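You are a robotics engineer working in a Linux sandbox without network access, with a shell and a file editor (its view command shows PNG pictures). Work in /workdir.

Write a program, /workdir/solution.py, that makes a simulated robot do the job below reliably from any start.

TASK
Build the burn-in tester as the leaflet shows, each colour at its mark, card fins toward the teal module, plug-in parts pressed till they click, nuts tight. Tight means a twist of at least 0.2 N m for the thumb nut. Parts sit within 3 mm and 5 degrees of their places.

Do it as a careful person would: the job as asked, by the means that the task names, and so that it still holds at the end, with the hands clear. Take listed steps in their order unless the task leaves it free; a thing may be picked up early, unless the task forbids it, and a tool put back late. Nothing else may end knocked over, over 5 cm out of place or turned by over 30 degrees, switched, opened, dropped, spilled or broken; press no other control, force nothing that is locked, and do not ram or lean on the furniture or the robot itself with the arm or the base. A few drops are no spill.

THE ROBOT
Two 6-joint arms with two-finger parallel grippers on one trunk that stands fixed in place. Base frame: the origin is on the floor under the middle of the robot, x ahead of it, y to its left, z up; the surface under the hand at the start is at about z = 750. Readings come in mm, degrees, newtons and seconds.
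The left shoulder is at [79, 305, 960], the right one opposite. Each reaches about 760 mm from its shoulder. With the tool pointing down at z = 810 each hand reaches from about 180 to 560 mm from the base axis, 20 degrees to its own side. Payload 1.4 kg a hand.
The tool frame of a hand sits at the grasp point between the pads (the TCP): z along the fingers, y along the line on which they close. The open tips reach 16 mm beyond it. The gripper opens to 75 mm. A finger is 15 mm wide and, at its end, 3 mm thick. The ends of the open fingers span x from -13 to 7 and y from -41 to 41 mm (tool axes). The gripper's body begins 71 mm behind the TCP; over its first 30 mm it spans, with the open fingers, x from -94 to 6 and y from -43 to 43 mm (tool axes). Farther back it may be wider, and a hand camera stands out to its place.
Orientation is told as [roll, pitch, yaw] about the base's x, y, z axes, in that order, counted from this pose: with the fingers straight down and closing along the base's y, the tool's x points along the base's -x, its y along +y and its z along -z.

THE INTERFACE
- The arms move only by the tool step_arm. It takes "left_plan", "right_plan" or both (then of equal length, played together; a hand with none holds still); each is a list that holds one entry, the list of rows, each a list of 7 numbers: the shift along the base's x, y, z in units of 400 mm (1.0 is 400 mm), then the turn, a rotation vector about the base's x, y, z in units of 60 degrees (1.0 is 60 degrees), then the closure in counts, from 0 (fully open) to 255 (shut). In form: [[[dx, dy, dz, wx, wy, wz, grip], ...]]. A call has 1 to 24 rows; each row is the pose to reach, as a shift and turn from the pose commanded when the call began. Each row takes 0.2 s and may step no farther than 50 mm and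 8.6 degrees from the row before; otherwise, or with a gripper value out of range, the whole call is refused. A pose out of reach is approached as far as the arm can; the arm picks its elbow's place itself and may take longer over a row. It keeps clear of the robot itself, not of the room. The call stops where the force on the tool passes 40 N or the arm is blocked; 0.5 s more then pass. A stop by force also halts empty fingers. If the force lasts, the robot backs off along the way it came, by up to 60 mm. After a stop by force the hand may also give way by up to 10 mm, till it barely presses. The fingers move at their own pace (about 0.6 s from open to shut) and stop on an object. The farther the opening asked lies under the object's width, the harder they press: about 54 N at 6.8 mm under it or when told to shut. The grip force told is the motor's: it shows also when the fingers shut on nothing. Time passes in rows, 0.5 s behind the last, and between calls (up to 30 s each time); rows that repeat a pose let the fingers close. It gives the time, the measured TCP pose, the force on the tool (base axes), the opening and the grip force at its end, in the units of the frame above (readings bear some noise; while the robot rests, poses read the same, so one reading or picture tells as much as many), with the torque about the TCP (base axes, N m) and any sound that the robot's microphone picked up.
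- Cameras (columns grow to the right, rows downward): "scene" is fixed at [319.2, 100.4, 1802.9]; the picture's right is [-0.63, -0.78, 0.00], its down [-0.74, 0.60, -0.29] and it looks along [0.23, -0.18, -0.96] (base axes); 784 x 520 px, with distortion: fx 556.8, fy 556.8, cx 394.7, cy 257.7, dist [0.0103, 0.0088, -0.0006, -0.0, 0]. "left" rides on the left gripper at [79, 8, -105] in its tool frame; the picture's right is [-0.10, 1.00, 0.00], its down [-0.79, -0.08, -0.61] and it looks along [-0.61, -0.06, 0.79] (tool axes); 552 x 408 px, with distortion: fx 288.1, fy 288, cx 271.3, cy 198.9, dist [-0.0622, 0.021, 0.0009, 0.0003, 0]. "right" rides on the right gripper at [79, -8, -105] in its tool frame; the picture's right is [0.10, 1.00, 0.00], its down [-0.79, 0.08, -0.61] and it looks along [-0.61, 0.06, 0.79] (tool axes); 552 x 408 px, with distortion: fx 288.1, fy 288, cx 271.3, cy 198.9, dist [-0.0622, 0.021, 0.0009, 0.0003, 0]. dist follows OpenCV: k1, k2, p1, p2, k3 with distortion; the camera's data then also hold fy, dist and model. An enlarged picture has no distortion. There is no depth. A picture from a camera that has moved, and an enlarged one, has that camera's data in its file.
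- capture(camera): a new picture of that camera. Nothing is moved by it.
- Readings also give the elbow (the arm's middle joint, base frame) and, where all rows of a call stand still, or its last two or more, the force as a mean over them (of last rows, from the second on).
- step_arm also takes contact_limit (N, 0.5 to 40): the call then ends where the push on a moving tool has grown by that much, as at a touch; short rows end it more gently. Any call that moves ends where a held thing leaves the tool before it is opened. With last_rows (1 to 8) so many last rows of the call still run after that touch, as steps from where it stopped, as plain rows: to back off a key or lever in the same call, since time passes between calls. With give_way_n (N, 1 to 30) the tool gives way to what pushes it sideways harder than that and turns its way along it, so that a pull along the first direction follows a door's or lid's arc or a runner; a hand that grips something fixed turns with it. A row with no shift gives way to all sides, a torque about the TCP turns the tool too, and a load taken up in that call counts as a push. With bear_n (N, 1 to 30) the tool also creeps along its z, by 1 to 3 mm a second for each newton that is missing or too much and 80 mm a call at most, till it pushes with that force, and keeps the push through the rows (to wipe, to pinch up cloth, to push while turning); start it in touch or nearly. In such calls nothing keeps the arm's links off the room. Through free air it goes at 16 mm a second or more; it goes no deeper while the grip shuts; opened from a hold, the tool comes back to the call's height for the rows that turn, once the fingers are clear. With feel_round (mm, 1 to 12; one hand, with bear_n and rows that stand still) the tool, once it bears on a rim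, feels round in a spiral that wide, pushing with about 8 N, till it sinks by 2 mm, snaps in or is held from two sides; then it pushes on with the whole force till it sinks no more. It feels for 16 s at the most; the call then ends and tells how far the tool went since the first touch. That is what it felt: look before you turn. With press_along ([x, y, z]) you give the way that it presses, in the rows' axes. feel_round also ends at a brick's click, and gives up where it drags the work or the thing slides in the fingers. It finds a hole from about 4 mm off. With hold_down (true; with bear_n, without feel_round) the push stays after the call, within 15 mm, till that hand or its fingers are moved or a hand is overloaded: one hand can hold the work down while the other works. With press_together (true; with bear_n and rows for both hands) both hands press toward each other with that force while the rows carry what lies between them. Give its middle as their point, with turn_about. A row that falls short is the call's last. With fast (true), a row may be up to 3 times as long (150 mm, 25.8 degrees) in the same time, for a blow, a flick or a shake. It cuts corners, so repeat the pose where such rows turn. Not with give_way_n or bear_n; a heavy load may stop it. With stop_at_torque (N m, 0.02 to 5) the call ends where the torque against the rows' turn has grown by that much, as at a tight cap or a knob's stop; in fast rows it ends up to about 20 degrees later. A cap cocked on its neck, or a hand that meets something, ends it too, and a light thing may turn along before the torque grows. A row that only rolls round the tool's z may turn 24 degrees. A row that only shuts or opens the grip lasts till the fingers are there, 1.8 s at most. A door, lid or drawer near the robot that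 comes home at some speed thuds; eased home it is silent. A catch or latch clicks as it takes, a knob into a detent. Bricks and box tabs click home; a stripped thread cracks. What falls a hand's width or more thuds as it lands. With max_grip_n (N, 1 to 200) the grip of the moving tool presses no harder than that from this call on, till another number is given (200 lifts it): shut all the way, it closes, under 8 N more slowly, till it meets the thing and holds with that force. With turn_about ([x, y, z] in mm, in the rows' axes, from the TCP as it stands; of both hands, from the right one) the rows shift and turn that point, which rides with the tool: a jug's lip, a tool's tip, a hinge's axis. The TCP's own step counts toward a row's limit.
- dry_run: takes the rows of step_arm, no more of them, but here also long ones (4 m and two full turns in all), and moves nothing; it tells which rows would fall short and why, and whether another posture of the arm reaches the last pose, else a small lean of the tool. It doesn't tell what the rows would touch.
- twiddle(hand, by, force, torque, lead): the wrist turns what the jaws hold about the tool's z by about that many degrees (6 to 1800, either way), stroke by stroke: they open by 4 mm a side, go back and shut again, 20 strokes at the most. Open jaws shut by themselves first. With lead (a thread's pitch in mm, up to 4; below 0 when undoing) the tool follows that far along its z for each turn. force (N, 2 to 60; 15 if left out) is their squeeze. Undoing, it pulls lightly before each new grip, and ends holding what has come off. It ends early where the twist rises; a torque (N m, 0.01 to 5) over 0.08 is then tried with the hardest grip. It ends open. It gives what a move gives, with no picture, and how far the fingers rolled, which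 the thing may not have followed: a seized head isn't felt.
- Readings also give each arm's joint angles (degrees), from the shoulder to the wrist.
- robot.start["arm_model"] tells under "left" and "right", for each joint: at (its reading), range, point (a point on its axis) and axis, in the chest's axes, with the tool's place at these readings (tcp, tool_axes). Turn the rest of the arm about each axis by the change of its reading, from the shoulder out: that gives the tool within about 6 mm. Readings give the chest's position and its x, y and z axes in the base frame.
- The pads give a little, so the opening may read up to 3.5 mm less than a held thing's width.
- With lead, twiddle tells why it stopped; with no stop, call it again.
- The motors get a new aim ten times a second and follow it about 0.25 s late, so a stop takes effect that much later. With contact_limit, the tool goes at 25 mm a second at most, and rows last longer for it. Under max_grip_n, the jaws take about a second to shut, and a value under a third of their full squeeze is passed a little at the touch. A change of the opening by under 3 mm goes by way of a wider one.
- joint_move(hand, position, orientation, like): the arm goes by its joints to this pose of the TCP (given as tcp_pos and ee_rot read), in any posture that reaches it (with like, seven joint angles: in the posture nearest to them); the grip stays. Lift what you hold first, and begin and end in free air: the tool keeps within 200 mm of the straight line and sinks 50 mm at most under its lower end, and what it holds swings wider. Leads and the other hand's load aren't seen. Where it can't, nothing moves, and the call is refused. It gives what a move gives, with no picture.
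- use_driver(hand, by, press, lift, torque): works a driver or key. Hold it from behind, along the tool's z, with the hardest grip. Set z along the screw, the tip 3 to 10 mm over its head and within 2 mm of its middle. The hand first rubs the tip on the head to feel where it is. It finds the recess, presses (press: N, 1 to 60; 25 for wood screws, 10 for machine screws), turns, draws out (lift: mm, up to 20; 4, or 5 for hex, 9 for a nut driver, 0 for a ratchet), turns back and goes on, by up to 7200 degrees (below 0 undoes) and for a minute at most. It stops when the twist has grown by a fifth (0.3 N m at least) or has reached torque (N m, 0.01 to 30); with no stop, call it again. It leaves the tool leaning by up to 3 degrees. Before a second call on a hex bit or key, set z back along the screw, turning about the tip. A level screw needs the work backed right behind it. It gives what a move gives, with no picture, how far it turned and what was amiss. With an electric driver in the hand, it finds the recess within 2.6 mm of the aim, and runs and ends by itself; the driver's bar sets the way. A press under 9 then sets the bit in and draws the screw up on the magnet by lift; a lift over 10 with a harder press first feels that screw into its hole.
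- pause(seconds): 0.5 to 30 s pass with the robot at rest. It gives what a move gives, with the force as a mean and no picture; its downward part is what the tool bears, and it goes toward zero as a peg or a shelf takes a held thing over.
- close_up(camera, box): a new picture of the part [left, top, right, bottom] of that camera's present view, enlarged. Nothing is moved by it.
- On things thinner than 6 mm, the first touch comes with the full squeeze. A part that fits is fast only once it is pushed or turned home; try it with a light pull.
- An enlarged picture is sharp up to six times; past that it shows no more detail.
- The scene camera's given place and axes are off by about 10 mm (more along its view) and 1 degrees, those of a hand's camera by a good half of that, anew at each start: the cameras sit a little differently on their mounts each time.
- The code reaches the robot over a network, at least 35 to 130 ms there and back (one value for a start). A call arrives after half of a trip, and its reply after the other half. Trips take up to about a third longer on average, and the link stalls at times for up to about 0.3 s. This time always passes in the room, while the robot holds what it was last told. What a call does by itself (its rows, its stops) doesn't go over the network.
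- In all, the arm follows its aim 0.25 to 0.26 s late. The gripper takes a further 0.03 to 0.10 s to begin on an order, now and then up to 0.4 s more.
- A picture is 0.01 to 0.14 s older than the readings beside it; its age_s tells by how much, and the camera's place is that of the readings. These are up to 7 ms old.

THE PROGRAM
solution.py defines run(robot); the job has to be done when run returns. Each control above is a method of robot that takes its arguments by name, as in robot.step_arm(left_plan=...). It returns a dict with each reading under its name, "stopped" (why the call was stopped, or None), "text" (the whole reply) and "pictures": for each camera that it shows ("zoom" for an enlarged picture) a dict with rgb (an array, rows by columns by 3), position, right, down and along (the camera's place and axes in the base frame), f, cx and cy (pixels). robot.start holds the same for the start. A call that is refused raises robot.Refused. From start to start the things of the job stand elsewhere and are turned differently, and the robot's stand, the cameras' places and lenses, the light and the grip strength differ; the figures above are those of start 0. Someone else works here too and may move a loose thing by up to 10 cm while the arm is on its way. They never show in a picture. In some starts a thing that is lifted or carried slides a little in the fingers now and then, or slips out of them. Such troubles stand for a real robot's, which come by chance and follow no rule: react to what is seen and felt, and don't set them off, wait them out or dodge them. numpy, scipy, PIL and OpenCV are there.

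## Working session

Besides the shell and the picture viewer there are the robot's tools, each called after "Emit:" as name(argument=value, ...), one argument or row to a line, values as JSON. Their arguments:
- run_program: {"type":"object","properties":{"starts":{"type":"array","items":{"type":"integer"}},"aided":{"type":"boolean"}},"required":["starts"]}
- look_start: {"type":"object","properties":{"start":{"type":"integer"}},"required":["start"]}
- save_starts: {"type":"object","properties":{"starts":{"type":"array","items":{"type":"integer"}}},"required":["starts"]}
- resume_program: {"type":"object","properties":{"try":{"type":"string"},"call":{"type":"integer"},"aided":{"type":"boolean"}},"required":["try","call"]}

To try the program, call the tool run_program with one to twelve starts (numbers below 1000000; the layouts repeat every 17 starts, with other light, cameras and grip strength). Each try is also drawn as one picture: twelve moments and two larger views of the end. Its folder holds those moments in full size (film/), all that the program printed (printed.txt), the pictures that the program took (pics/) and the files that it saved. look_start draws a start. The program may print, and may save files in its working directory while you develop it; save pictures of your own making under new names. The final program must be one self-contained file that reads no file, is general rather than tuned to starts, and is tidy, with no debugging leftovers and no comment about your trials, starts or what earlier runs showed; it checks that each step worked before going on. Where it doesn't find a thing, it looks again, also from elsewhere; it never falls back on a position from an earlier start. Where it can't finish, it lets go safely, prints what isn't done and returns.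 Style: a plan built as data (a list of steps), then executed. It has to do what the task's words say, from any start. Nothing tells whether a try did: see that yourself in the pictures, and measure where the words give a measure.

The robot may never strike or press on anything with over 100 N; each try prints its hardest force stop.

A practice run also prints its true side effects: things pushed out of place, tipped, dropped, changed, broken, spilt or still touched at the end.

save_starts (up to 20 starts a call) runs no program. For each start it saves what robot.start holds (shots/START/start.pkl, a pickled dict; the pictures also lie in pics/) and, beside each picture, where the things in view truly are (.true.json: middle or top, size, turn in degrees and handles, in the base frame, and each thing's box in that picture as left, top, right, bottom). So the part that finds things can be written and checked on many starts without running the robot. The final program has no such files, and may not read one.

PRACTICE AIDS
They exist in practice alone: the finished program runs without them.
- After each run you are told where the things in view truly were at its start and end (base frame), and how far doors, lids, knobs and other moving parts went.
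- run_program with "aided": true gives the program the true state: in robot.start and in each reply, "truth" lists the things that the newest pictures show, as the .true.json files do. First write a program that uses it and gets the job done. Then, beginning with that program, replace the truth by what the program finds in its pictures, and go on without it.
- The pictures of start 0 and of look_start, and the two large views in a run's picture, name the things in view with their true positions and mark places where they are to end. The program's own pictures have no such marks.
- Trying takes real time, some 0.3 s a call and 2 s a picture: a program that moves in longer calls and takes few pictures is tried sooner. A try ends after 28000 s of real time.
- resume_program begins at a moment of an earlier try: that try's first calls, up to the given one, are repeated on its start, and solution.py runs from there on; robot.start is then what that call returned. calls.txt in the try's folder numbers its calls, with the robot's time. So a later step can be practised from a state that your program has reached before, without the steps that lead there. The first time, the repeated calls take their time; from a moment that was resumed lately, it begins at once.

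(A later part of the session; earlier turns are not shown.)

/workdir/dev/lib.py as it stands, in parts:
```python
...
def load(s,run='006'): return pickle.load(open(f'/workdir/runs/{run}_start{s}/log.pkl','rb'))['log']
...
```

```bash
cd /workdir; cat src/f_arm.py src/g_cell.py src/h_parts.py src/i_plan.py src/j_survey.py
```

```text
# ---------------------------------------------------------------- one arm

BASE, OFFSETS, MOUNT, SLACK = slice(0, 6), slice(6, 12), slice(12, 18), slice(18, 24)
ERROR_SPREAD = np.r_[3, 3, 4, 0.2, 0.2, 0.2, 1, 2, 3, 4, 4, 4, 2, 2, 2, 0.8, 0.8, 0.8, 0.8, 0.8, 0.8, 0.15, 0.15, 0.15]


class Trouble(Exception):
    """A step did not work out."""


class Arm:
    """One arm and its camera. Its pose is that of the real fingers: the reading plus the estimated errors."""

    def __init__(self, robot, side):
        self.robot, self.side = robot, side
        self.chain = Chain(robot.start['arm_model'][side], np.array([0, 0, 960.0]))
        self.errors = np.zeros(len(ERROR_SPREAD))
        self.travelled = 0.0
        self.reading = None
        self.take(robot.start)
        self.opening = self.gap
        self.lens = View(robot.start['pictures'][side])
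        self.given_camera = inv(self.reading) @ self.lens.pose
        self.camera = self.given_camera

    def take(self, reply):
        turn = Rotation.from_euler('xyz', reply[self.side + '_ee_rot'], degrees=True).as_matrix()
        before, self.reading = self.reading, pose(reply[self.side + '_tcp_pos'], turn @ DOWN)
        if before is not None:
            self.travelled += norm(between(before, self.reading) * (1, 1, 1, 3, 3, 3))
        self.gap = reply[self.side + '_finger_gap']
        self.force = np.array(reply[self.side + '_contact_force'])
        self.stopped, self.text = reply.get('stopped'), reply.get('text', '')

    def _base(self):
        return nudged(pose((*self.chain.base, 960)), self.errors[BASE]) @ pose((*-self.chain.base, -960))

    def _bent(self, tool, sign):
        angles = self.chain.inverse(tool)[0]
        return self.chain.forward(angles + sign * self.errors[OFFSETS])[0] @ inv(self.chain.forward(angles)[0]) @ tool

    def real(self, reading):
        tool = self._base() @ self._bent(reading, 1) @ nudged(np.eye(4), self.errors[MOUNT])
        return nudged(tool, self.errors[SLACK])

    def nominal(self, tool):
        """The pose that a faultless arm would have at the joint angles of this real pose."""
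        return inv(self._base()) @ nudged(tool, -self.errors[SLACK]) @ inv(nudged(np.eye(4), self.errors[MOUNT]))

    def reading_for(self, tool):
        return self._bent(self.nominal(tool), -1)

    @property
    def pose(self):
        return self.real(self.reading)

    def room(self, tool):
        tool = self.nominal(tool)
        angles, room = self.chain.inverse(tool)
        return min(room, self.chain.margin(angles - self.errors[OFFSETS]))

    def sensitivity(self, point):
        """How the hand's pose, taken about a point, changes with each of the errors."""
        tool, angles = self.pose, self.chain.inverse(self.reading)[0] + self.errors[OFFSETS]
        return np.hstack([lever(pose((*self.chain.base, 960)), point), self.chain.jacobian(angles, point),
                          lever(tool, point), lever(pose(tool[:3, 3]), point)])

    def rows(self, path, stride, hold):
        """Rows for step_arm that lead through the real poses of the path."""
        rows, last = [], self.reading
        for goal in map(self.reading_for, path):
            twist = between(last, goal)
            count = max(1, int(np.ceil(max(norm(twist[:3]) / stride, norm(twist[3:]) / 8))))
            rows += [nudged(last, twist * (k + 1) / count) for k in range(count)]
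            last = goal
        return rows + [last] * hold

    def encode(self, rows, origin):
        closure = float(np.clip(255 * (1 - self.opening / OPEN), 0, 255))
        return [[[*map(float, between(origin, row) / (400, 400, 400, 60, 60, 60)), closure] for row in rows]]

    def move(self, *path, stride=45, hold=0, **options):
        """Follows the path in straight lines; false if the call was stopped on the way."""
        rows, origin = self.rows(path, stride, hold), self.reading
        for first in range(0, len(rows), 24):
            part = rows[first:first + 24]
            self.take(self.robot.step_arm(**{self.side + '_plan': self.encode(part, origin)}, **options))
            origin = part[-1]
            if self.stopped:
                return False
        return True

    def grip(self, opening, **options):
        self.opening = opening
        self.take(self.robot.step_arm(**{self.side + '_plan': self.encode([self.reading], self.reading)}, **options))

    def sweep(self, start, goal):
        """Poses from start to goal that swing round the shoulder with evenly turning wrist joints."""
        ends = np.array([self.chain.polar(p) for p in (start, goal)])
        change = ends[1] - ends[0]
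        count = 1 + int(max(norm(between(start, goal)[:3]) / 38, norm(between(start, goal)[3:]) / 6.5, np.abs(change[3:]).max() / 7))
        return [self.chain.from_polar(ends[0] + change * (k + 1) / count) for k in range(count)]

    def settle(self, goal, way, within=0.6, tries=4):
        """Arrives at the goal along the same short way until the joints' friction is evened out."""
        for _ in range(tries):
            miss = between(self.pose, goal)
            if norm(miss[:3]) < within and norm(miss[3:]) < 0.7:
                return True
            self.move(shifted(goal, -way), shifted(goal, -way), goal, stride=norm(way) / 2 + 0.1, hold=1)
        return norm(between(self.pose, goal)[:3]) < 2 * within

    def look(self, points=None, zoom=3.0):
        """A picture from the hand camera, enlarged round the points, with the gripper blanked out."""
        if points is None:
            picture = self.robot.capture(camera=self.side)['pictures'][self.side]
        else:
            self.lens.pose = self.pose @ self.camera
            picture = enlarge(self.robot, self.side, self.lens, points, zoom)
        view = View(picture)
        self.reading = view.pose @ inv(self.given_camera)
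        view.pose, view.gap = self.camera, self.gap
        for piece in gripper_outlines(self.gap):
            cv2.fillConvexPoly(view.blind, cv2.convexHull(np.rint(view.project(piece)).astype(np.int32)), 1)
        view.blind = cv2.dilate(view.blind, np.ones((2 * int(2 + view.f / 300) + 1,) * 2, np.uint8))
        view.pose = self.pose @ self.camera
        return view

    def find_fingers(self):
        """Measures where the camera sits by the fingers' outline at two openings; true if it matched."""
        views, self.camera = [], self.given_camera
        for opening in (40.0, OPEN):
            self.grip(opening)
            view = self.look(apply(self.pose, [(6, y, z) for y in (-62, 62) for z in (-25, 30)]))
            view.pose, view.blind = self.given_camera, view.blind * 0
            views.insert(0, view)
        fits = [fit_shape(views[::turn], Fingers, np.eye(4), scatter((10, 10, 10, 0.4, 0.3, 0.4)), (), 60, (12, 8, 5, 3, 2),
                          pose(depth * self.given_camera[:3, 2])) for turn in (1, -1) for depth in (0, -10, 10, -20, 20)]
        best = max(fits, key=lambda fit: fit.share)
        self.camera = inv(best.pose) @ self.given_camera
        log(self.side, 'fingers', best.share, between(np.eye(4), best.pose))
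        return best.share > 0.7


def enlarge(robot, camera, whole, points, zoom):
    """A close-up of the camera's whole view that holds the points, enlarged by zoom at the most."""
    size, pixels = whole.size, whole.project(points)
    low, high = np.clip(pixels.min(0), 0, size), np.clip(pixels.max(0), 0, size)
    half = size * np.clip(((high - low) / size).max(), 1 / zoom, 1) / 2
    middle = np.clip((low + high) / 2, half, size - half)
    return robot.close_up(camera=camera, box=[int(v) for v in (*(middle - half), *(middle + half))])['pictures']['zoom']


# ---------------------------------------------------------------- the two arms, the cameras and the chassis

PARKED = {'left': pose((200, 400, 960), aim(10, 0)), 'right': pose((200, -360, 960), aim(-10, 0))}


class Cell:
    """Keeps the arms' errors and the chassis' place in one Kalman filter, fed by the hand cameras."""

    def __init__(self, robot):
        self.robot = robot
        self.arms = {side: Arm(robot, side) for side in ('left', 'right')}
        self.chassis = Thing('chassis', chassis_shape(), None)
        self.holders, self.parts = make_kit()
        self.things = [self.chassis, *self.holders, *self.parts]
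        self.covariance = np.diag(np.r_[ERROR_SPREAD, ERROR_SPREAD, 15, 15, 1.5] ** 2)
        self.scene = View(robot.start['pictures']['scene'])
        self.given_scene = self.scene.pose

    def bodies(self, *left_out):
        return [t.body for t in self.things if t.pose is not None and t not in left_out]

    def move_both(self, paths, stride=45, hold=0, **options):
        """Plays one path for each arm together; false if stopped."""
        rows = {side: self.arms[side].rows(path, stride, hold) for side, path in paths.items()}
        origins = {side: self.arms[side].reading for side in paths}
        count = max(map(len, rows.values()))
        rows = {side: r + r[-1:] * (count - len(r)) for side, r in rows.items()}
        for first in range(0, count, 24):
            parts = {side: r[first:first + 24] for side, r in rows.items()}
            reply = self.robot.step_arm(**{side + '_plan': self.arms[side].encode(part, origins[side])
                                           for side, part in parts.items()}, **options)
            origins = {side: part[-1] for side, part in parts.items()}
            for arm in self.arms.values():
                arm.take(reply)
            if reply['stopped']:
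                return False
        return True

    def overview(self, points=None, zoom=6.0):
        """A picture from the scene camera, enlarged round the points."""
        view = View(self.robot.capture(camera='scene')['pictures']['scene'] if points is None
                    else enlarge(self.robot, 'scene', self.scene, points, zoom))
        view.pose = self.scene.pose @ inv(self.given_scene) @ view.pose
        return view

    def loosen_chassis(self, shift, turn):
        self.covariance[-3:, -3:] += np.diag(np.square([shift, shift, turn]))

    def sight_chassis(self, arm, view, others):
        """Fits the chassis in a hand picture and updates the filter; the view's pose follows."""
        own = np.arange(24) + 24 * (arm.side == 'right')
        kept = np.ones(len(self.covariance))
        kept[own[SLACK]] = np.exp(-arm.travelled / 120) * (0.8 if arm.travelled > 1 else 1)
        self.covariance *= np.outer(kept, kept)
        self.covariance[own[SLACK], own[SLACK]] += (1 - kept[own[SLACK]] ** 2) * ERROR_SPREAD[SLACK] ** 2
        arm.errors[SLACK] *= kept[own[SLACK]]
        arm.travelled, view.pose = 0.0, arm.pose @ arm.camera

        place = self.chassis.pose
        model = np.zeros((6, len(kept)))
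        model[:, own], model[[0, 1, 5], [-3, -2, -1]] = -arm.sensitivity(place[:3, 3]), 1
        expected = model @ self.covariance @ model.T
        fit = search_shape([view], self.chassis.shape, place, expected, others, good=0.62)
        log(arm.side, 'chassis', fit.share, fit.count, between(place, fit.pose), np.sqrt(np.diag(expected)))
        if fit.share < 0.5 or fit.count < 60:
            return False
        noise = np.linalg.inv(fit.information + 1e-4 * np.eye(6)) + np.diag(np.square([0.15] * 3 + [0.06] * 3))
        seen = inv(view.pose) @ fit.pose
        start, change = (np.r_[self.arms['left'].errors, self.arms['right'].errors, place[:2, 3], yaw_of(place)],
                         np.zeros(len(kept)))
        for _ in range(3):
            model[:, own] = -arm.sensitivity(self.chassis.pose[:3, 3])
            gain = self.covariance @ model.T @ np.linalg.inv(model @ self.covariance @ model.T + noise)
            change = gain @ (between(self.chassis.pose, view.pose @ seen) + model @ change)
            state = start + change
            self.arms['left'].errors, self.arms['right'].errors = state[:24], state[24:48]
            self.chassis.pose, view.pose = flat(*state[48:]), arm.pose @ arm.camera
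        self.covariance -= gain @ model @ self.covariance
        self.covariance = (self.covariance + self.covariance.T) / 2
        return True


# ---------------------------------------------------------------- the parts and their seats

class Part(Thing):
    """A part to be fitted.

    grips: (yaw of the closing line from the part's y, height of the pads' middle, width, spare opening, cost)
    entry: how far above its seat the part first meets the chassis
    turns: the turns about its upright axis under which it is the same
    """

    def __init__(self, name, kind, shape, grips, entry, turns=(0,), holder=None):
        super().__init__(name, shape, None)
        self.kind, self.grips, self.entry, self.turns, self.holder = kind, grips, entry, turns, holder
        self.paint = PAINTS[shape.paint[0]]
        self.seat = None


def make_kit():
    """The holders and the parts."""
    rack, tray = Thing('card rack', rack_shape(), None), Thing('fan tray', fan_tray_shape(), None)
    strip, rest = Thing('fuse strip', fuse_strip_shape(), None), Thing('bar rest', bar_rest_shape(), None)
    parts = [Part(paint + ' module', 'module', module_shape(paint), [(0, 16, 30, 16, 0), (90, 16, 52, 14, 12)], 5.5)
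             for paint in MODULE_PAINTS]
    for _ in range(2):
        parts += [Part('relay', 'relay', relay_shape(), [(0, 22, 28, 16, 0), (90, 22, 21, 16, 0)], 5.5),
                  Part('fan', 'fan', fan_shape(), [(0, 50, 60, 13, 0), (90, 50, 15, 16, 0)], 16, holder=tray),
                  Part('thumb nut', 'nut', nut_shape(), [(0, 12, 26, 14, 0)], 10.4, range(0, 180, 15))]
    parts += [Part(paint + ' card', 'card', card_shape(paint), [(0, 58, 11.7, 12, 0), (90, 62.5, 47.6, 12, 40)], 27.2, holder=rack)
              for paint in CARD_PAINTS]
    parts += [Part(paint + ' fuse', 'fuse', fuse_shape(paint), [(90, 17, 5.1, 12, 0), (0, 17, 18.8, 10, 25)], 7.5, holder=strip)
              for paint in FUSE_PAINTS]
    parts.append(Part('retaining bar', 'bar', bar_shape(), [(90, 8, 22, 16, 0)], 19.4, holder=rest))
    return [rack, tray, strip, rest], parts


def seats_for(cards, fuses, modules):
    """Kind, colour and pose in the chassis' frame of every seat, in the leaflet's order."""
    seats = [('module', paint, (-45, y, PCB)) for paint, y in zip(modules, (106, -106))]
    seats += [('relay', 'blue', (58, y, PCB)) for y in (106, -106)] + [('fan', 'black', (71, y, PCB)) for y in (-36, 36)]
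    seats += [('card', paint, (12, y, PCB)) for paint, y in zip(cards, ROW)][::-1]
    seats += [('fuse', paint, (-57.7, y, PCB + 0.4)) for paint, y in zip(fuses, ROW)]
    seats += [('bar', 'steel', (12, 0, POST_TOP))] + [('nut', 'brass', (*post, POST_TOP + 9)) for post in POSTS]
    return [(kind, paint, pose(place)) for kind, paint, place in seats]


# ---------------------------------------------------------------- choosing grasps

PAD = np.array([-1.0, 0.0, 8.0])
STANDOFF = 55.0
TILTS = (0, 6, 12, 18, 24, 30, 35, 40, 44, 48, 51, 54)


class Grasp:
    """A pose of the tool in the part's frame."""

    def __init__(self, arm, grip, turn, tilt, cant=0.0):
        yaw, height, self.width, spare, self.cost = grip
        axes = rot(Z * (yaw + turn)) @ rot(X * cant) @ aim(0, tilt)
        self.arm, self.tilt, self.cant = arm, tilt, cant
        self.opening = min(OPEN, self.width + spare + abs(cant) / 4)
        self.pose = pose(Z * height - axes @ PAD, axes)
        self.cost += 0.5 * abs(tilt - 12) + abs(cant)


def grasps_of(part, arms, tilts=TILTS, cants=(0,)):
    return [Grasp(arm, grip, turn + flip, tilt, cant) for arm in arms for grip in part.grips for turn in part.turns
            for flip in (0, 180) for tilt in tilts for cant in cants]


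def reach_cost(arm, tool, lift):
    """How hard it is for the arm to get to the tool's pose and away from it; infinite if it can't."""
    room = arm.room(tool)
    if room < 5 or min(arm.room(shifted(tool, Z * lift)), arm.room(tool @ pose(-Z * STANDOFF))) < 3:
        return np.inf
    return max(0.0, 35 - room) ** 2 / 25


def crowding_cost(arm, tool, opening, bodies, least=0.3):
    """How near the gripper comes to other things there and on its way there; infinite if it hits them."""
    points = gripper_points(opening, arm.camera)
    tips = points[:, 2] > -12
    near = clearance(apply(tool, points[tips]), bodies)
    far = min(clearance(apply(tool, points[~tips]), bodies) if near > least else 0,
              clearance(apply(tool @ pose(-Z * STANDOFF), points), bodies) if near > least else 0)
    return np.inf if near <= least or far < 2 else 3 * max(0.0, 2.5 - near) + 2 * max(0.0, 10 - far)


def best_grasp(grasps, stations, bodies):
    """The cheapest grasp that works at every station: (pose of the part, lift, spare opening or None)."""
    ranked = []
    for grasp in grasps:
        cost = grasp.cost
        for place, lift, _ in stations:
            cost += reach_cost(grasp.arm, place @ grasp.pose, lift) if cost < np.inf else 0
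        if cost < np.inf:
            ranked.append((cost, grasp))
    best, lowest = None, np.inf
    for cost, grasp in sorted(ranked, key=lambda pair: pair[0]):
        if cost >= lowest:
            break
        for place, _, spare in stations:
            opening = grasp.opening if spare is None else grasp.width + spare
            cost += crowding_cost(grasp.arm, place @ grasp.pose, opening, bodies) if cost < lowest else 0
        if cost < lowest:
            best, lowest = grasp, cost
    return best, lowest


# ---------------------------------------------------------------- finding things on the table

BENCH = np.array([(250, -585), (830, 375)])
LOOKS = {'pcb': 'pcb', 'black': 'dark', 'card': 'dark', 'teal': 'teal', 'grey': 'grey', 'steel': 'grey',
         'blue': 'blue', 'brass': 'brass', 'purple': 'purple', 'red': 'red'}


def colour_maps(view):
    """For each way that a thing can look, how much each pixel of the view looks that way."""
    hue, saturation, value = np.moveaxis(cv2.cvtColor(view.smooth / 255, cv2.COLOR_RGB2HSV), 2, 0)

    def ramp(values, zero, one):
        return np.clip((values - zero) / (one - zero), 0, 1)

    def near(wanted, width):
        return ramp(np.abs(wrap(hue - wanted)), 1.5 * width, width)

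    wooden = (near(42, 18) > 0.5) & (saturation > 0.1) & (value > 0.35)
    tint, light = (np.median(channel[wooden]) if wooden.any() else 1.0 for channel in (saturation, value))
    vivid, bright = ramp(saturation, 0.28, 0.45) * ramp(value, 0.1, 0.2), value / light
    maps = {'pcb': near(140, 22) * vivid, 'teal': near(180, 13) * vivid, 'blue': near(225, 14) * ramp(saturation, 0.4, 0.55),
            'purple': near(276, 24) * ramp(saturation, 0.15, 0.35) * ramp(bright, 0.3, 0.45),
            'red': near(355, 12) * ramp(saturation, 0.2, 0.35) * ramp(bright, 0.4, 0.6),
            'dark': ramp(bright, 0.6, 0.45) * ramp(saturation * bright, 0.22, 0.14),
            'grey': np.maximum(near(215, 50), ramp(saturation, 0.12, 0.06)) * ramp(saturation, 0.38, 0.28) * ramp(bright, 0.35, 0.5),
            'brass': near(42, 12) * ramp(saturation, tint + 0.1, tint + 0.2) * ramp(bright, 1.0, 0.85)}
    maps['wood'] = near(42, 18) * ramp(saturation, 0.04, 0.1) * ramp(bright, 0.45, 0.65) * (1 - maps['brass'])
    return {name: m.astype(np.float32) for name, m in maps.items()}


def paint_over(view, bodies, corner, size):
    """Which paint (1 + its index) covers each pixel of a window of the view."""
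    canvas, solids = np.zeros(size[::-1], np.uint8), []
    ring = np.array([(np.cos(a), np.sin(a), z) for a in np.arange(12) * np.pi / 6 for z in (-1, 1)])
    for shape, place in bodies:
        for lo, hi, axis, paint in zip(shape.lo, shape.hi, shape.axis, shape.paint):
            points = apply(place, (lo + hi) / 2 + (ring if axis == 2 else CUBE) * (hi - lo) / 2)
            solids.append((points[:, 2].max(), paint, points))
    for _, paint, points in sorted(solids, key=lambda solid: solid[0]):
        outline = cv2.convexHull(np.rint(8 * (view.project(points) - corner)).astype(np.int32))
        cv2.fillConvexPoly(canvas, outline, int(paint) + 1, shift=3)
    return canvas


def match_colours(view, maps, bodies, place, slack):
    """Slides the bodies (given in the frame of place) by up to slack mm to where the colours suit them best."""
    placed = [(shape, place @ offset) for shape, offset in bodies]
    pixels = view.project(np.concatenate([apply(p, shape.corners) for shape, p in placed]))
    scale = view.f / norm(place[:3, 3] - view.pose[:3, 3])
    rim, slack = int(6 * scale) + 1, int(slack * scale) + 1
    corner = pixels.min(0).astype(int) - rim
    size = np.minimum(pixels.max(0).astype(int) + rim + 1 - corner, 2 * view.size)
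    canvas = paint_over(view, placed, corner, size)
    halo = cv2.dilate(canvas, np.ones((2 * rim - 1,) * 2, np.uint8)) > 0
    halo &= canvas == 0
    weights = {'wood': 0.4 * halo / max(halo.sum(), 1)}
    for index in np.unique(canvas[canvas > 0]):
        look = LOOKS.get(PAINTS[index - 1])
        if look:
            weights[look] = weights.get(look, 0) + (canvas == index)
    total = sum(np.sqrt(w.sum()) for look, w in weights.items() if look != 'wood') + 1e-6
    score = 0
    for look, weight in weights.items():
        if look != 'wood':
            weight = np.sqrt(weight.sum()) / total * (weight / weight.sum() - 0.5 * halo / max(halo.sum(), 1))
        window = cv2.warpAffine(maps[look], np.c_[np.eye(2), slack - corner], tuple(map(int, size + 2 * slack)))
        score = score + cv2.matchTemplate(window, weight.astype(np.float32), cv2.TM_CCORR)
    _, best, _, spot = cv2.minMaxLoc(score)
    middle = apply(placed[0][1], placed[0][0].middle)
    return best / 1.4, shifted(place, view.on_plane(view.project(middle) + spot - slack, middle[2])[0] - middle)


def seeds(view, image, width, height, count):
    """Places on the bench where an area of that width shows most in the image."""
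    scale = view.f / (view.pose[2, 3] - TABLE)
    image, found = cv2.GaussianBlur(image, (0, 0), max(0.8, width * scale / 3)), []
    for _ in range(4 * count):
        _, peak, _, spot = cv2.minMaxLoc(image)
        if peak < 0.04 or len(found) == count:
            break
        cv2.circle(image, spot, int(max(width, 25) * scale), 0, -1)
        place = view.on_plane(np.array(spot, float), TABLE + height)[0, :2]
        if np.all((place > BENCH[0]) & (place < BENCH[1])):
            found.append(place)
    return found


class Group:
    """Things that are looked for together: a loose part, or a holder with what stands in it."""

    def __init__(self, lead, members, look, width, height, slack):
        self.lead, self.members = lead, members
        self.look, self.width, self.height, self.slack = look, width, height, slack

    def bodies(self):
        return [(self.lead.shape, np.eye(4))] + [(part.shape, offset) for part, offset in self.members]

    def place(self, place):
        self.lead.pose = place
        for part, offset in self.members:
            part.pose = place @ offset

    def search(self, view, maps, count=4):
        """The best colour match over the bench."""
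        yaws = (0,) if self.look == 'brass' else range(-84, 90, 12)
        return max((match_colours(view, maps, self.bodies(), flat(*spot, yaw), self.slack)
                    for spot in seeds(view, maps[self.look], self.width, self.height, count) for yaw in yaws),
                   key=lambda match: match[0], default=(0, None))

    def erase(self, view, maps):
        covered = paint_over(view, [(shape, self.lead.pose @ p) for shape, p in self.bodies()], (0, 0), view.size)
        covered = cv2.dilate(covered, np.ones((3, 3), np.uint8)) > 0
        for look, image in maps.items():
            image[covered] = 0.7 * (look == 'wood')
```

```bash
cd /workdir; cat dev/lib.py dev/devlog.py dev/x0.py dev/feas.py dev/sv1.py dev/mont.py solution.py
```

```text
import glob,sys,pickle,time
for _f in sorted(glob.glob('/workdir/src/*.py')): exec(compile(open(_f).read(),_f,'exec'))
exec(open('/workdir/dev/devlog.py').read())
np.set_printoptions(precision=2,suppress=True,linewidth=200)
from mont import mont
def load(s,run='006'): return pickle.load(open(f'/workdir/runs/{run}_start{s}/log.pkl','rb'))['log']
def draw(view,bodies,scale=1,gamma=.7,im=None,flip=False,crop=None):
    im=cv2.resize((255*(view.rgb/255.)**gamma).astype(np.uint8)[...,::-1],None,fx=scale,fy=scale,interpolation=cv2.INTER_CUBIC)
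    for k,(s,p) in enumerate(bodies):
        e=Edges(view,s,p,[b for j,b in enumerate(bodies) if j!=k],limit=9000)
        if not e.count: continue
        px,n=e.locate(p)
        for q,nn,pa in zip(px,n,e.painted):
            t=nn[::-1]*(1,-1);c=(q+.5)*scale-.5
            cv2.line(im,tuple(((c-t*1.2)*16).astype(int)),tuple(((c+t*1.2)*16).astype(int)),(0,0,255) if pa else (255,255,0),1,cv2.LINE_AA,4)
    if crop is not None: im=im[int(crop[1]*scale):int(crop[3]*scale),int(crop[0]*scale):int(crop[2]*scale)]
    return cv2.rotate(im,cv2.ROTATE_180) if flip else im
def tune(make,par,data,free=None,iters=3,fixed=(),spread=(20,20,20,4,4,4),reach=3,pw=.3):
    """data: list of [view,pose,others]; bundle-adjusts shape parameters"""
    par=dict(par);names=[k for k in (free or par) if k not in fixed]
    for it in range(iters):
        S=make(par);alts=[]
        for k in names:
            q=dict(par);q[k]+=1e-3;alts.append(make(q))
        H=np.eye(len(names)+1)*pw;g=np.zeros(len(names)+1);rs=[]
        for d in data:
            v,p=d[0],d[1];oth=d[2] if len(d)>2 else ()
            sp=d[3] if len(d)>3 else spread
            f=fit_shape([v],S,p,sp,oth,reaches=(3,2,2));p=d[1]=f.pose
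            e=Edges(v,S,p,oth,limit=9000)
            if e.count<8: continue
            e.learn_colours(p);px,n,off,w=e.measure(p,reach);Jp=e.slopes(p,n)
            eye=apply(inv(p),v.pose[:3,3]);base=S.outline(eye)[0];cols=[]
            for a in alts:
                o=a.outline(eye)[0]
                cols.append((((o-base)[e.index]@p[:3,:3].T)*Jp[:,:3]).sum(1)/1e-3 if len(o)==len(base) else np.zeros(e.count))
            Jq=np.array(cols+[np.sign(e.step.sum(1))*0]).T
            w=w/(1+(off/1.)**2);rs.append(np.sqrt((w*off**2).sum()/w.sum()))
            A=Jp.T@(Jp*w[:,None])+np.diag(1/np.maximum(sp,1e-3)**2);B=Jq.T@(Jp*w[:,None])
            H+=Jq.T@(Jq*w[:,None])-B@np.linalg.solve(A,B.T);g+=Jq.T@(w*off)-B@np.linalg.solve(A,Jp.T@(w*off))
        x=np.linalg.solve(H,g)
        for k,dx in zip(names,x): par[k]+=float(np.clip(dx*1.3,-.8,.8))
    print('rms',np.round(rs,2));print({k:round(v,2) for k,v in par.items()})
    return par
def tool_of(r,h): return pose(r[h+'_tcp_pos'],Rotation.from_euler('xyz',r[h+'_ee_rot'],degrees=True).as_matrix()@DOWN)
KEPT=[]
def keep(tag,view,arm=None,**kw):
    KEPT.append(dict(tag=tag,rgb=view.rgb,f=view.f,centre=view.centre,pose=view.pose.copy(),blind=view.blind,tool=arm and arm.pose,side=arm and arm.side,gap=arm and arm.gap,**kw));return view
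def dump(**kw): pickle.dump(dict(log=KEPT,**kw),open('log.pkl','wb'))
def unkeep(d):
    p=d['pose'];v=View(dict(rgb=d['rgb'],f=d['f'],cx=d['centre'][0],cy=d['centre'][1],position=p[:3,3],right=p[:3,0],down=p[:3,1],along=p[:3,2]));v.blind=d['blind'];v.d=d;v.tag=d['tag'];return v
def views_of(run,pre=''): return [unkeep(d) for d in pickle.load(open(f'/workdir/runs/{run}/log.pkl','rb'))['log'] if d['tag'].startswith(pre)]
def pic(v,g=.7): return (255*(v.rgb/255.)**g).astype(np.uint8)[::-1,::-1,::-1]
def quiet(): _LOG[0]=open('log.txt','w')
def truth_things(r):
    out=[]
    for t in r['truth']:
        n=t['name'];c=t['centre'];p=flat(c[0],c[1],t['yaw']+90,t['foot_top_z'][0]);w=n.split()[0]
        s={'retaining':bar_shape,'fan':fan_shape,'plug-in':relay_shape,'network':lambda:module_shape('teal'),'power':lambda:module_shape('grey')}.get(w)
        s=s() if s else card_shape(w) if 'card' in n else fuse_shape(w) if 'fuse' in n else None
        if s: out.append(Thing(n,s,p))
    return out
def tune2(make,par,data,fixed=(),reaches=(10,8,6,5,4,3,3,2),pw=.15,cap=1.5):
    """data: [view,pose,others,spread,anchor]; priors stay anchored"""
    par=dict(par);names=[k for k in par if k not in fixed]
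    for reach in reaches:
        S=make(par);alts=[make({**par,k:par[k]+1e-3}) for k in names]
        H=np.eye(len(names))*pw;g=np.zeros(len(names));rs=[];back=[]
        for d in data:
            v,p,oth,sp,anchor=d;e=Edges(v,S,p,oth,limit=9000)
            if e.count<8: continue
            if reach<5: e.learn_colours(p)
            px,n,off,w=e.measure(p,reach);Jp=e.slopes(p,n)
            eye=apply(inv(p),v.pose[:3,3]);base=S.outline(eye)[0];cols=[]
            for a in alts:
                o=a.outline(eye)[0]
                cols.append((((o-base)[e.index]@p[:3,:3].T)*Jp[:,:3]).sum(1)/1e-3 if len(o)==len(base) else np.zeros(e.count))
            Jq=np.array(cols).T;w=w/(1+(off/(reach/2.5))**2);rs.append(np.sqrt((w*off**2).sum()/w.sum()));w=w/(1+w.sum()/100)
            P=np.diag(1/np.maximum(sp,1e-3)**2);A=Jp.T@(Jp*w[:,None])+P;B=Jq.T@(Jp*w[:,None]);b=Jp.T@(w*off)-P@between(anchor,p)
            H+=Jq.T@(Jq*w[:,None])-B@np.linalg.solve(A,B.T);g+=Jq.T@(w*off)-B@np.linalg.solve(A,b);back.append((d,A,B,b))
        x=np.clip(np.linalg.solve(H,g),-cap,cap)
        for k,dx in zip(names,x): par[k]+=float(dx)
        for d,A,B,b in back: d[1]=nudged(d[1],np.linalg.solve(A,b-B.T@x))
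    print('rms',np.round(rs,2));print({k:round(v,2) for k,v in par.items()})
    return par
import time as _time
_T0=_time.time()
def _fmt(a):
    if isinstance(a,np.ndarray): return '['+' '.join('%.1f'%v for v in a.ravel())+']'
    if isinstance(a,(float,np.floating)): return '%.2f'%a
    return str(a)
_LOG=[None]
def log(*a):
    s='%4.0f '%(_time.time()-_T0)+' '.join(map(_fmt,a))
    if _LOG[0] is None: print(s)
    else: _LOG[0].write(s+'\n');_LOG[0].flush()
from lib import *
from fitboard import coarse
def travel(a,goal,z=925):
    here=a.pose;up=shifted(here,Z*max(0,z-here[2,3]));over=shifted(goal,Z*max(0,z-goal[2,3]))
    a.move(up,*a.sweep(up,over),goal)
def reachable(a,p,yaw,tilt=0,room=15):
    while tilt<60 and a.room(pose(p,aim(yaw,tilt)))<room: tilt+=2
    return pose(p,aim(yaw,tilt))
def begin(robot,sides=('right','left')):
    c=Cell(robot);A=c.arms
    c.move_both({s:A[s].sweep(A[s].pose,PARKED[s]) for s in A})
    v=c.overview();g=coarse(v);v=c.overview(apply(g,c.chassis.shape.corners))
    f=fit_shape([v],c.chassis.shape,coarse(v),(10,10,20,2,2,3),search=12,reaches=(8,6,4,3,2))
    c.chassis.pose=flat(*f.pose[:2,3],yaw_of(f.pose));B=c.chassis.pose
    for s in sides:
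        a=A[s];k=1 if s=='left' else -1
        for i,(d,yaw,tilt) in enumerate((((-190,k*110,140),-k*35,5),((-130,k*20,130),k*10,25),((-70,k*130,150),-k*60,25))):
            travel(a,reachable(a,apply(B,d),yaw,tilt),890)
            if i==0: a.find_fingers()
            c.sight_chassis(a,a.look(),[])
        travel(a,PARKED[s])
    c.scene_error=c.chassis.pose@inv(f.pose)
    log('chassis',between(flat(0,0),c.chassis.pose))
    return c
def pull(c,goal):
    A=c.arms;B=c.chassis.pose;G={}
    for s,(x,y) in zip(('left','right'),POSTS):
        a=A[s];G[s]=reachable(a,apply(B,(x,y,68)),-10*np.sign(y),30,12);log(s,'tilt',180-lean_of(G[s]));a.opening=40
        travel(a,G[s]@pose((0,0,-45)),880);c.sight_chassis(a,a.look(),[])
    B0=B;B=c.chassis.pose
    for s in G: G[s]=B@inv(B0)@G[s]
    c.move_both({s:[G[s]] for s in G},stride=15);c.move_both({s:[G[s]] for s in G})
    for s in G: log('at post',between(A[s].pose,G[s]));A[s].opening=0
    c.move_both({s:[A[s].pose] for s in G});log('gaps',A['left'].gap,A['right'].gap)
    tw=between(B,goal);n=int(norm(tw[:3])/12)+1
    ok=c.move_both({s:[nudged(B,tw*(k+1)/n)@inv(B)@G[s] for k in range(n)] for s in G})
    for s in G: log('pulled',ok,between(A[s].pose,goal@inv(B)@G[s]),A[s].force);A[s].opening=40
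    c.move_both({s:[A[s].pose] for s in G})
    c.move_both({s:[A[s].pose@pose((0,0,-50))] for s in G})
    c.chassis.pose=goal;c.loosen_chassis(8,2)
    for s in G: c.sight_chassis(A[s],A[s].look(),[])
    log('chassis',between(goal,c.chassis.pose))
    for s in G: travel(A[s],PARKED[s])
from lib import *
LAY=pickle.load(open('/workdir/dev/layouts.pkl','rb'))
def world(s):
    st=pickle.load(open(f'/workdir/shots/{s}/start.pkl','rb'))
    class R: start=st
    c=Cell(R);H,P=c.holders,c.parts;L=LAY[s];c.chassis.pose=L['chassis']
    name={'retaining bar':'retaining bar','fan cartridge':'fan','plug-in relay':'relay','power module':'grey module','network module':'teal module'}
    for t in L['things']:
        n=name.get(t['name']) or t['name'].split()[0]+' '+t['name'].split()[-1]
        q=[p for p in P if p.name==n and p.pose is None]
        if q: q[0].pose=flat(*t['centre'][:2],t['yaw']+90,t['foot_top_z'][0])
    for p,n in zip([p for p in P if p.kind=='nut'],L['nuts']): p.pose=flat(*n)
    K=lambda k:[p for p in P if p.kind==k and p.pose is not None]
    def mid(ps): return flat(*np.mean([p.pose[:2,3] for p in ps],0),yaw_of(ps[0].pose))
    H[0].pose=mid(K('card'));H[1].pose=mid(K('fan'));H[3].pose=mid(K('bar'));H[2].pose=mid([p for p in K('fuse') if p.paint=='purple'])@pose((0,18,0))
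    fs=[p for p in P if p.kind=='fuse']
    for k,col in enumerate(('orange','purple','orange','orange','purple')):
        p=[f for f in fs if f.paint==col][0];fs.remove(p);p.pose=H[2].pose@pose((0,72-36*k,4))
    return c
if __name__=='__main__':
  for s in range(17):
    c=world(s);c.chassis.pose=flat(410,-40);out=[];A=list(c.arms.values());t=time.time()
    for kind,paint,seat in seats_for(CARD_PAINTS,FUSE_PAINTS,MODULE_PAINTS):
        p=[p for p in c.parts if p.kind==kind and p.paint==paint and p.seat is None][0];goal=c.chassis.pose@seat;B=c.bodies(p)
        g,cost=best_grasp(grasps_of(p,A),[(p.pose,25,None),(goal,p.entry+25,5)],B)
        f=lambda g:'%s%d/%d%s'%(g.arm.side[0],g.width,g.tilt,'c%d'%g.cant if g.cant else '')
        if g: out.append(kind[:2]+':'+f(g))
        else:
            g1,_=best_grasp(grasps_of(p,A,cants=(0,) if kind not in('bar','nut') else (0,-10,10,-20,20,-30,30)),[(p.pose,25,None)],B);g2,_=best_grasp(grasps_of(p,A),[(goal,p.entry+25,5)],B)
            out.append(kind[:2].upper()+'[%s>%s]'%(f(g1) if g1 else '??',f(g2) if g2 else '??'))
        p.seat=seat;p.pose=goal
    print(s,' '.join(out[:7]+out[11:12]+out[15:]+[o for o in out[7:11]+out[12:15] if '[' in o]),'%.0fs'%(time.time()-t))
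from feas import *
def groups(c):
    K=lambda k:[p for p in c.parts if p.kind==k];rack,tray,strip,rest=c.holders
    cs=[p for n in('green','orange','red','white','yellow') for p in K('card') if p.paint==n];fs=K('fuse');fs=[fs[i] for i in(1,0,2,4,3)]
    G=[Group(c.chassis,[],'pcb',150,14,60),Group(rack,[(p,pose((0,64-32*k,4))) for k,p in enumerate(cs)],'red',14,68,20),
       Group(strip,[(p,pose((0,72-36*k,4))) for k,p in enumerate(fs)],'purple',8,20,80),
       Group(rest,[(K('bar')[0],pose((0,0,12)))],'grey',22,20,80),Group(tray,[(p,pose((0,y,4))) for p,y in zip(K('fan'),(48,-48))],'dark',45,30,70)]
    return G+[Group(p,[],LOOKS[p.paint],24,p.shape.high[2]-5,14) for k in('module','relay','nut') for p in K(k)]
if __name__=='__main__':
  for s in range(17):
    c=world(s);v=c.scene;v.pose=LAY[s]['camera'];t=time.time();maps=colour_maps(v);out=[];true={t:t.pose for t in c.things}
    for g in groups(c):
        sc,p=g.search(v,maps)
        if p is None: out.append('%s:none'%g.lead.name[:4]);continue
        e=min((between(true[t],p) for t in c.things if t.name==g.lead.name),key=lambda e:norm(e[:2]))
        out.append('%.2f/%d/%d'%(sc,norm(e[:2]),wrap(e[5],180)));g.place(p);g.erase(v,maps)
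    print(s,' '.join('%-11s'%o for o in out),'%.1fs'%(time.time()-t))
import sys,cv2,numpy as np
def mont(files,out='/workdir/pics/m.png',cols=2,w=None):
    ims=[cv2.imread(f) if isinstance(f,str) else f for f in files]
    W=w or max(i.shape[1] for i in ims)
    ims=[cv2.resize(i,(W,int(i.shape[0]*W/i.shape[1])),interpolation=cv2.INTER_AREA if W<i.shape[1] else cv2.INTER_CUBIC) for i in ims]
    H=max(i.shape[0] for i in ims)
    rows=(len(ims)+cols-1)//cols
    M=np.zeros((rows*H,cols*W,3),np.uint8)
    for k,i in enumerate(ims):
        M[(k//cols)*H:(k//cols)*H+i.shape[0],(k%cols)*W:(k%cols+1)*W]=i
        if isinstance(files[k],str): cv2.putText(M,files[k].split('/')[-1][:-4],((k%cols)*W+3,(k//cols)*H+12),0,.4,(0,255,255),1)
    cv2.imwrite(out,M)
if __name__=='__main__':
    a=sys.argv[1:]
    mont(a[2:],cols=int(a[0]),w=int(a[1]) or None)
import sys;sys.path.insert(0,'/workdir/dev')
from x0 import *
def run(robot):
    quiet();T=truth_things(robot.start)
    c=begin(robot);A=c.arms;B=c.chassis.pose
    pull(c,flat(420,B[1,3]+(0 if B[1,3]>-70 else 20)))
    r=robot.capture(camera='scene');T=truth_things(r);log([t.name for t in T])
    def shots(a,tag,p,dirs,size):
        for yaw,tilt,dist in dirs:
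            for extra in range(0,60,3):
                R=aim(yaw,tilt+extra);cam=pose((0,0,0),R)@a.camera
                way=R@np.array([-.36,0,.93]);goal=pose(p-way*dist-cam[:3,3],R)
                if a.room(goal)>12: break
            if a.room(goal)<12 or clearance(apply(goal,gripper_points(75,a.camera)),[t.body for t in T]+c.bodies())<15: log('skip',tag,yaw,tilt);continue
            travel(a,goal,890);keep(tag,a.look(p+np.mgrid[-1:1:2j,-1:1:2j,-1:1:2j].reshape(3,-1).T*size,4),a,things=[(t.name,t.pose) for t in T])
    def one(w): return [t for t in T if w in t.name]
    a=A['left'];a.opening=75
    shots(a,'card',apply(one('red')[0].pose,(0,0,25)),((0,0,230),(-50,15,230),(50,15,230),(0,30,230)),(40,85,35))
    shots(a,'ycard',apply(one('yellow')[0].pose,(0,0,28)),((80,25,200),(60,35,200)),(36,10,36))
    shots(a,'gcard',apply(one('green')[0].pose,(0,0,28)),((-80,30,200),),(36,10,36))
    f=one('fan');shots(a,'fan',(f[0].pose[:3,3]+f[1].pose[:3,3])/2+Z*25,((0,20,250),(30,20,250),(-40,20,250)),(40,80,35))
    travel(a,PARKED['left']);a=A['right'];a.opening=75
    shots(a,'fuse',apply(one('orange blade')[0].pose,(0,0,6)),((0,30,165),(-50,30,165),(50,30,165)),(14,14,14))
    shots(a,'teal',apply(one('network')[0].pose,(0,0,12)),((0,48,190),(-50,40,190)),(30,30,20))
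    shots(a,'relay',apply(one('relay')[0].pose,(0,0,15)),((0,45,190),(50,40,190)),(20,20,20))
    shots(a,'bar',apply(one('bar')[0].pose,(0,0,0)),((0,40,230),(30,40,230)),(20,90,15))
    shots(a,'nut',np.array([742,-211,755.]),((0,40,260),),(20,20,20))
    shots(a,'stud',apply(c.chassis.pose,(12,-79,88)),((0,35,160),),(12,12,15))
    shots(a,'slot',apply(c.chassis.pose,(12,-26,20)),((0,0,200),(90,0,200)),(35,35,15))
    # push the fuse holder
    p=one('orange blade')[0].pose;a.opening=0;g=reachable(a,apply(p,(-35,-10,16)),yaw_of(p),15);travel(a,shifted(g,Z*20));a.move(shifted(g,Z*3));a.move(shifted(g,Z*1));log('push from',between(a.pose,g))
    a.move(shifted(g,p[:3,0]*42+Z),stride=6);log('pushed',between(g,a.pose),a.force,a.stopped);travel(a,PARKED['right'])
    dump()
```

View /workdir/start0/pics/000_scene.png

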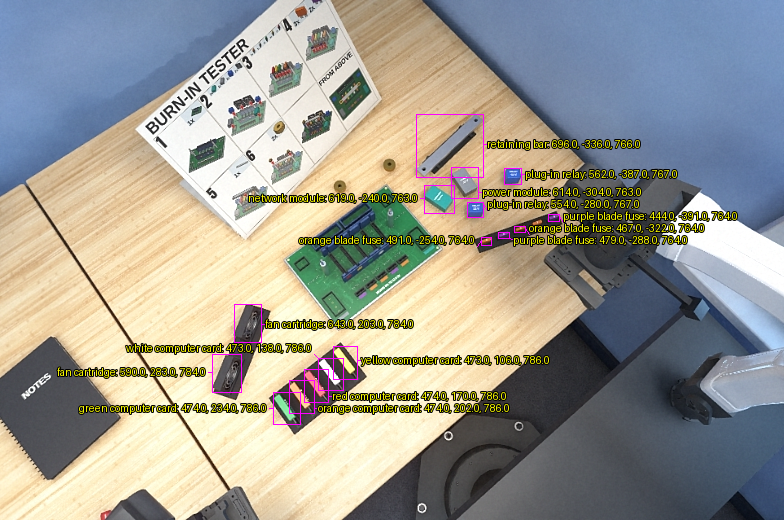

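```bash
cd /workdir; cat runs/008_start0/calls.txt | head -20; ls runs/008_start0; cat dev/fitboard.py | head -30; python3 -c "
import json;d=json.load(open('shots/0/pics/000_scene.true.json'));print(d if isinstance(d,dict) and 0 else json.dumps(d)[:900])"
```

```text
1 1.5 s step_arm
2 1.6 s capture
3 1.8 s close_up
4 4.9 s step_arm
5 5.9 s step_arm
6 6.0 s close_up
7 7.0 s step_arm
8 7.1 s close_up
9 7.5 s capture
10 10.8 s step_arm
11 10.8 s capture
12 14.8 s step_arm
13 14.9 s capture
14 18.7 s step_arm
15 22.7 s step_arm
16 23.7 s step_arm
17 23.8 s close_up
18 24.8 s step_arm
19 24.9 s close_up
20 25.4 s capture
calls.txt
film
film.png
log.pkl
log.txt
pics
printed.txt
solution.py
from lib import *
par=dict(L=180,W=260,zb=8,pl=174,pw=254,zp=9.6,gx=82.5,gy=122.5,gr=2.5,rx=58,ry=106,rl=19,rw=25.2,rwall=2,rz=14.5,mx=-45,my=106,ml=44.5,mw=25.2,mwall=2,mz=14.5,
 fx=71,fy=36,fl=21.3,fw=67,fwall=3,fz=26,sx=12,sl=53.5,sw=7,swall=2.3,sz=17.6,pitch=26.,dotz=31,dotr=6,
 raf=-25,rat=3,raw=129,raz=42,tf=-18,tz=44,tg=3,tc=2,brb=49,ux=-58,ul=7.2,uw=23,uwall=2.6,uz=16.3,px=12,py=79,pr=6,pz=77,sr=3,stz=98,kx=-75.3,kl=6,kw=24,vx=-66.3,vl=6,vw=16)
def make(p):
    g=type('G',(),p);z=g.zp
    S=[block('steel',0,0,g.L,g.W,(0,g.zb)),block('pcb',0,0,g.pl,g.pw,(g.zb,z))]
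    top=(z,z+.05)
    for s in(-1,1):
        S+=[rod('gold',2,(t*g.gx,s*g.gy,0),g.gr,top) for t in(-1,1)]
        S+=frame('black',g.rx,s*g.ry,g.rl,g.rw,g.rwall,(z,g.rz))+frame('black',g.mx,s*g.my,g.ml,g.mw,g.mwall,(z,g.mz))+frame('navy',g.fx,s*g.fy,g.fl,g.fw,g.fwall,(z,g.fz))
        S+=[rod('post',2,(g.px,s*g.py,0),g.pr,(z,g.pz)),rod('steel',2,(g.px,s*g.py,0),g.sr,(g.pz,g.stz)),block('grey' if s>0 else 'teal',g.kx,s*g.my,g.kl,g.kw,top)]
    S+=[box('navy',(g.raf,g.raf+g.rat),(-g.raw/2,g.raw/2),(z,g.raz)),box('navy',(g.brb-g.rat,g.brb),(-g.raw/2,g.raw/2),(z,g.raz))]
    ys=[g.pitch*k for k in(-2,-1,0,1,2)]
    for a,b in zip([-g.raw/2]+[y+g.tg/2 for y in ys],[y-g.tg/2 for y in ys]+[g.raw/2]):
        for x in((g.raf+g.rat,g.tf),(2*g.sx-g.tf,g.brb-g.rat)):
            S.append(box('navy',x,(a,b),(z,g.tz)))
    for y,c,u in zip(ys,('orange','white','green','yellow','red'),('orange','purple','orange','orange','purple')):
        S+=frame('black',g.sx,y,g.sl,g.sw,g.swall,(z,g.sz))+frame('black',g.ux,y,g.ul,g.uw,g.uwall,(z,g.uz))
        S+=[rod(c,0,(0,y,g.dotz),g.dotr,(g.raf-.05,g.raf)),block(u,g.vx,y,g.vl,g.vw,top)]
    return Shape(S,2.017)
def coarse(view):
    hsv=cv2.cvtColor(view.rgb,cv2.COLOR_RGB2HSV)
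    m=((hsv[...,0]>50)&(hsv[...,0]<88)&(hsv[...,1]>70)).astype(np.uint8)
    m=cv2.morphologyEx(m,cv2.MORPH_CLOSE,np.ones((5,5)))
    n,l,st,c=cv2.connectedComponentsWithStats(m)
    v,u=np.nonzero(l==1+np.argmax(st[1:,4]))
    c,sz,a=cv2.minAreaRect(view.on_plane(np.c_[u,v],760)[:,:2].astype(np.float32))
    return flat(*c,wrap(a,90))
if __name__=='__main__':
{"time_s": 0.0, "things": [{"name": "retaining bar", "centre": [696.0, -336.0, 766.0], "size": [180.0, 22.0, 9.0], "yaw": -83.0, "tilt": 0, "foot_top_z": [762.0, 771.0], "box": [416, 114, 483, 177]}, {"name": "fan cartridge", "centre": [590.0, 283.0, 784.0], "size": [60.0, 15.0, 60.0], "yaw": -56.0, "tilt": 0, "foot_top_z": [754.0, 814.0], "box": [212, 354, 241, 392]}, {"name": "fan cartridge", "centre": [643.0, 203.0, 784.0], "size": [60.0, 15.0, 60.0], "yaw": -56.0, "tilt": 0, "foot_top_z": [754.0, 814.0], "box": [234, 304, 261, 342]}, {"name": "plug-in relay", "centre": [554.0, -280.0, 767.0], "size": [28.0, 21.0, 34.0], "yaw": -127.0, "tilt": 0, "foot_top_z": [750.0, 783.0], "box": [467, 202, 483, 217]}, {"name": "plug-in relay", "centre": [562.0, -387.0, 767.0], "size": [28.0, 21.0, 34.0], "yaw": -125.0, "tilt": 0, "foot_top_z": [750.0, 783.0], "box": [504, 168, 521, 184]}, {"name":
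```

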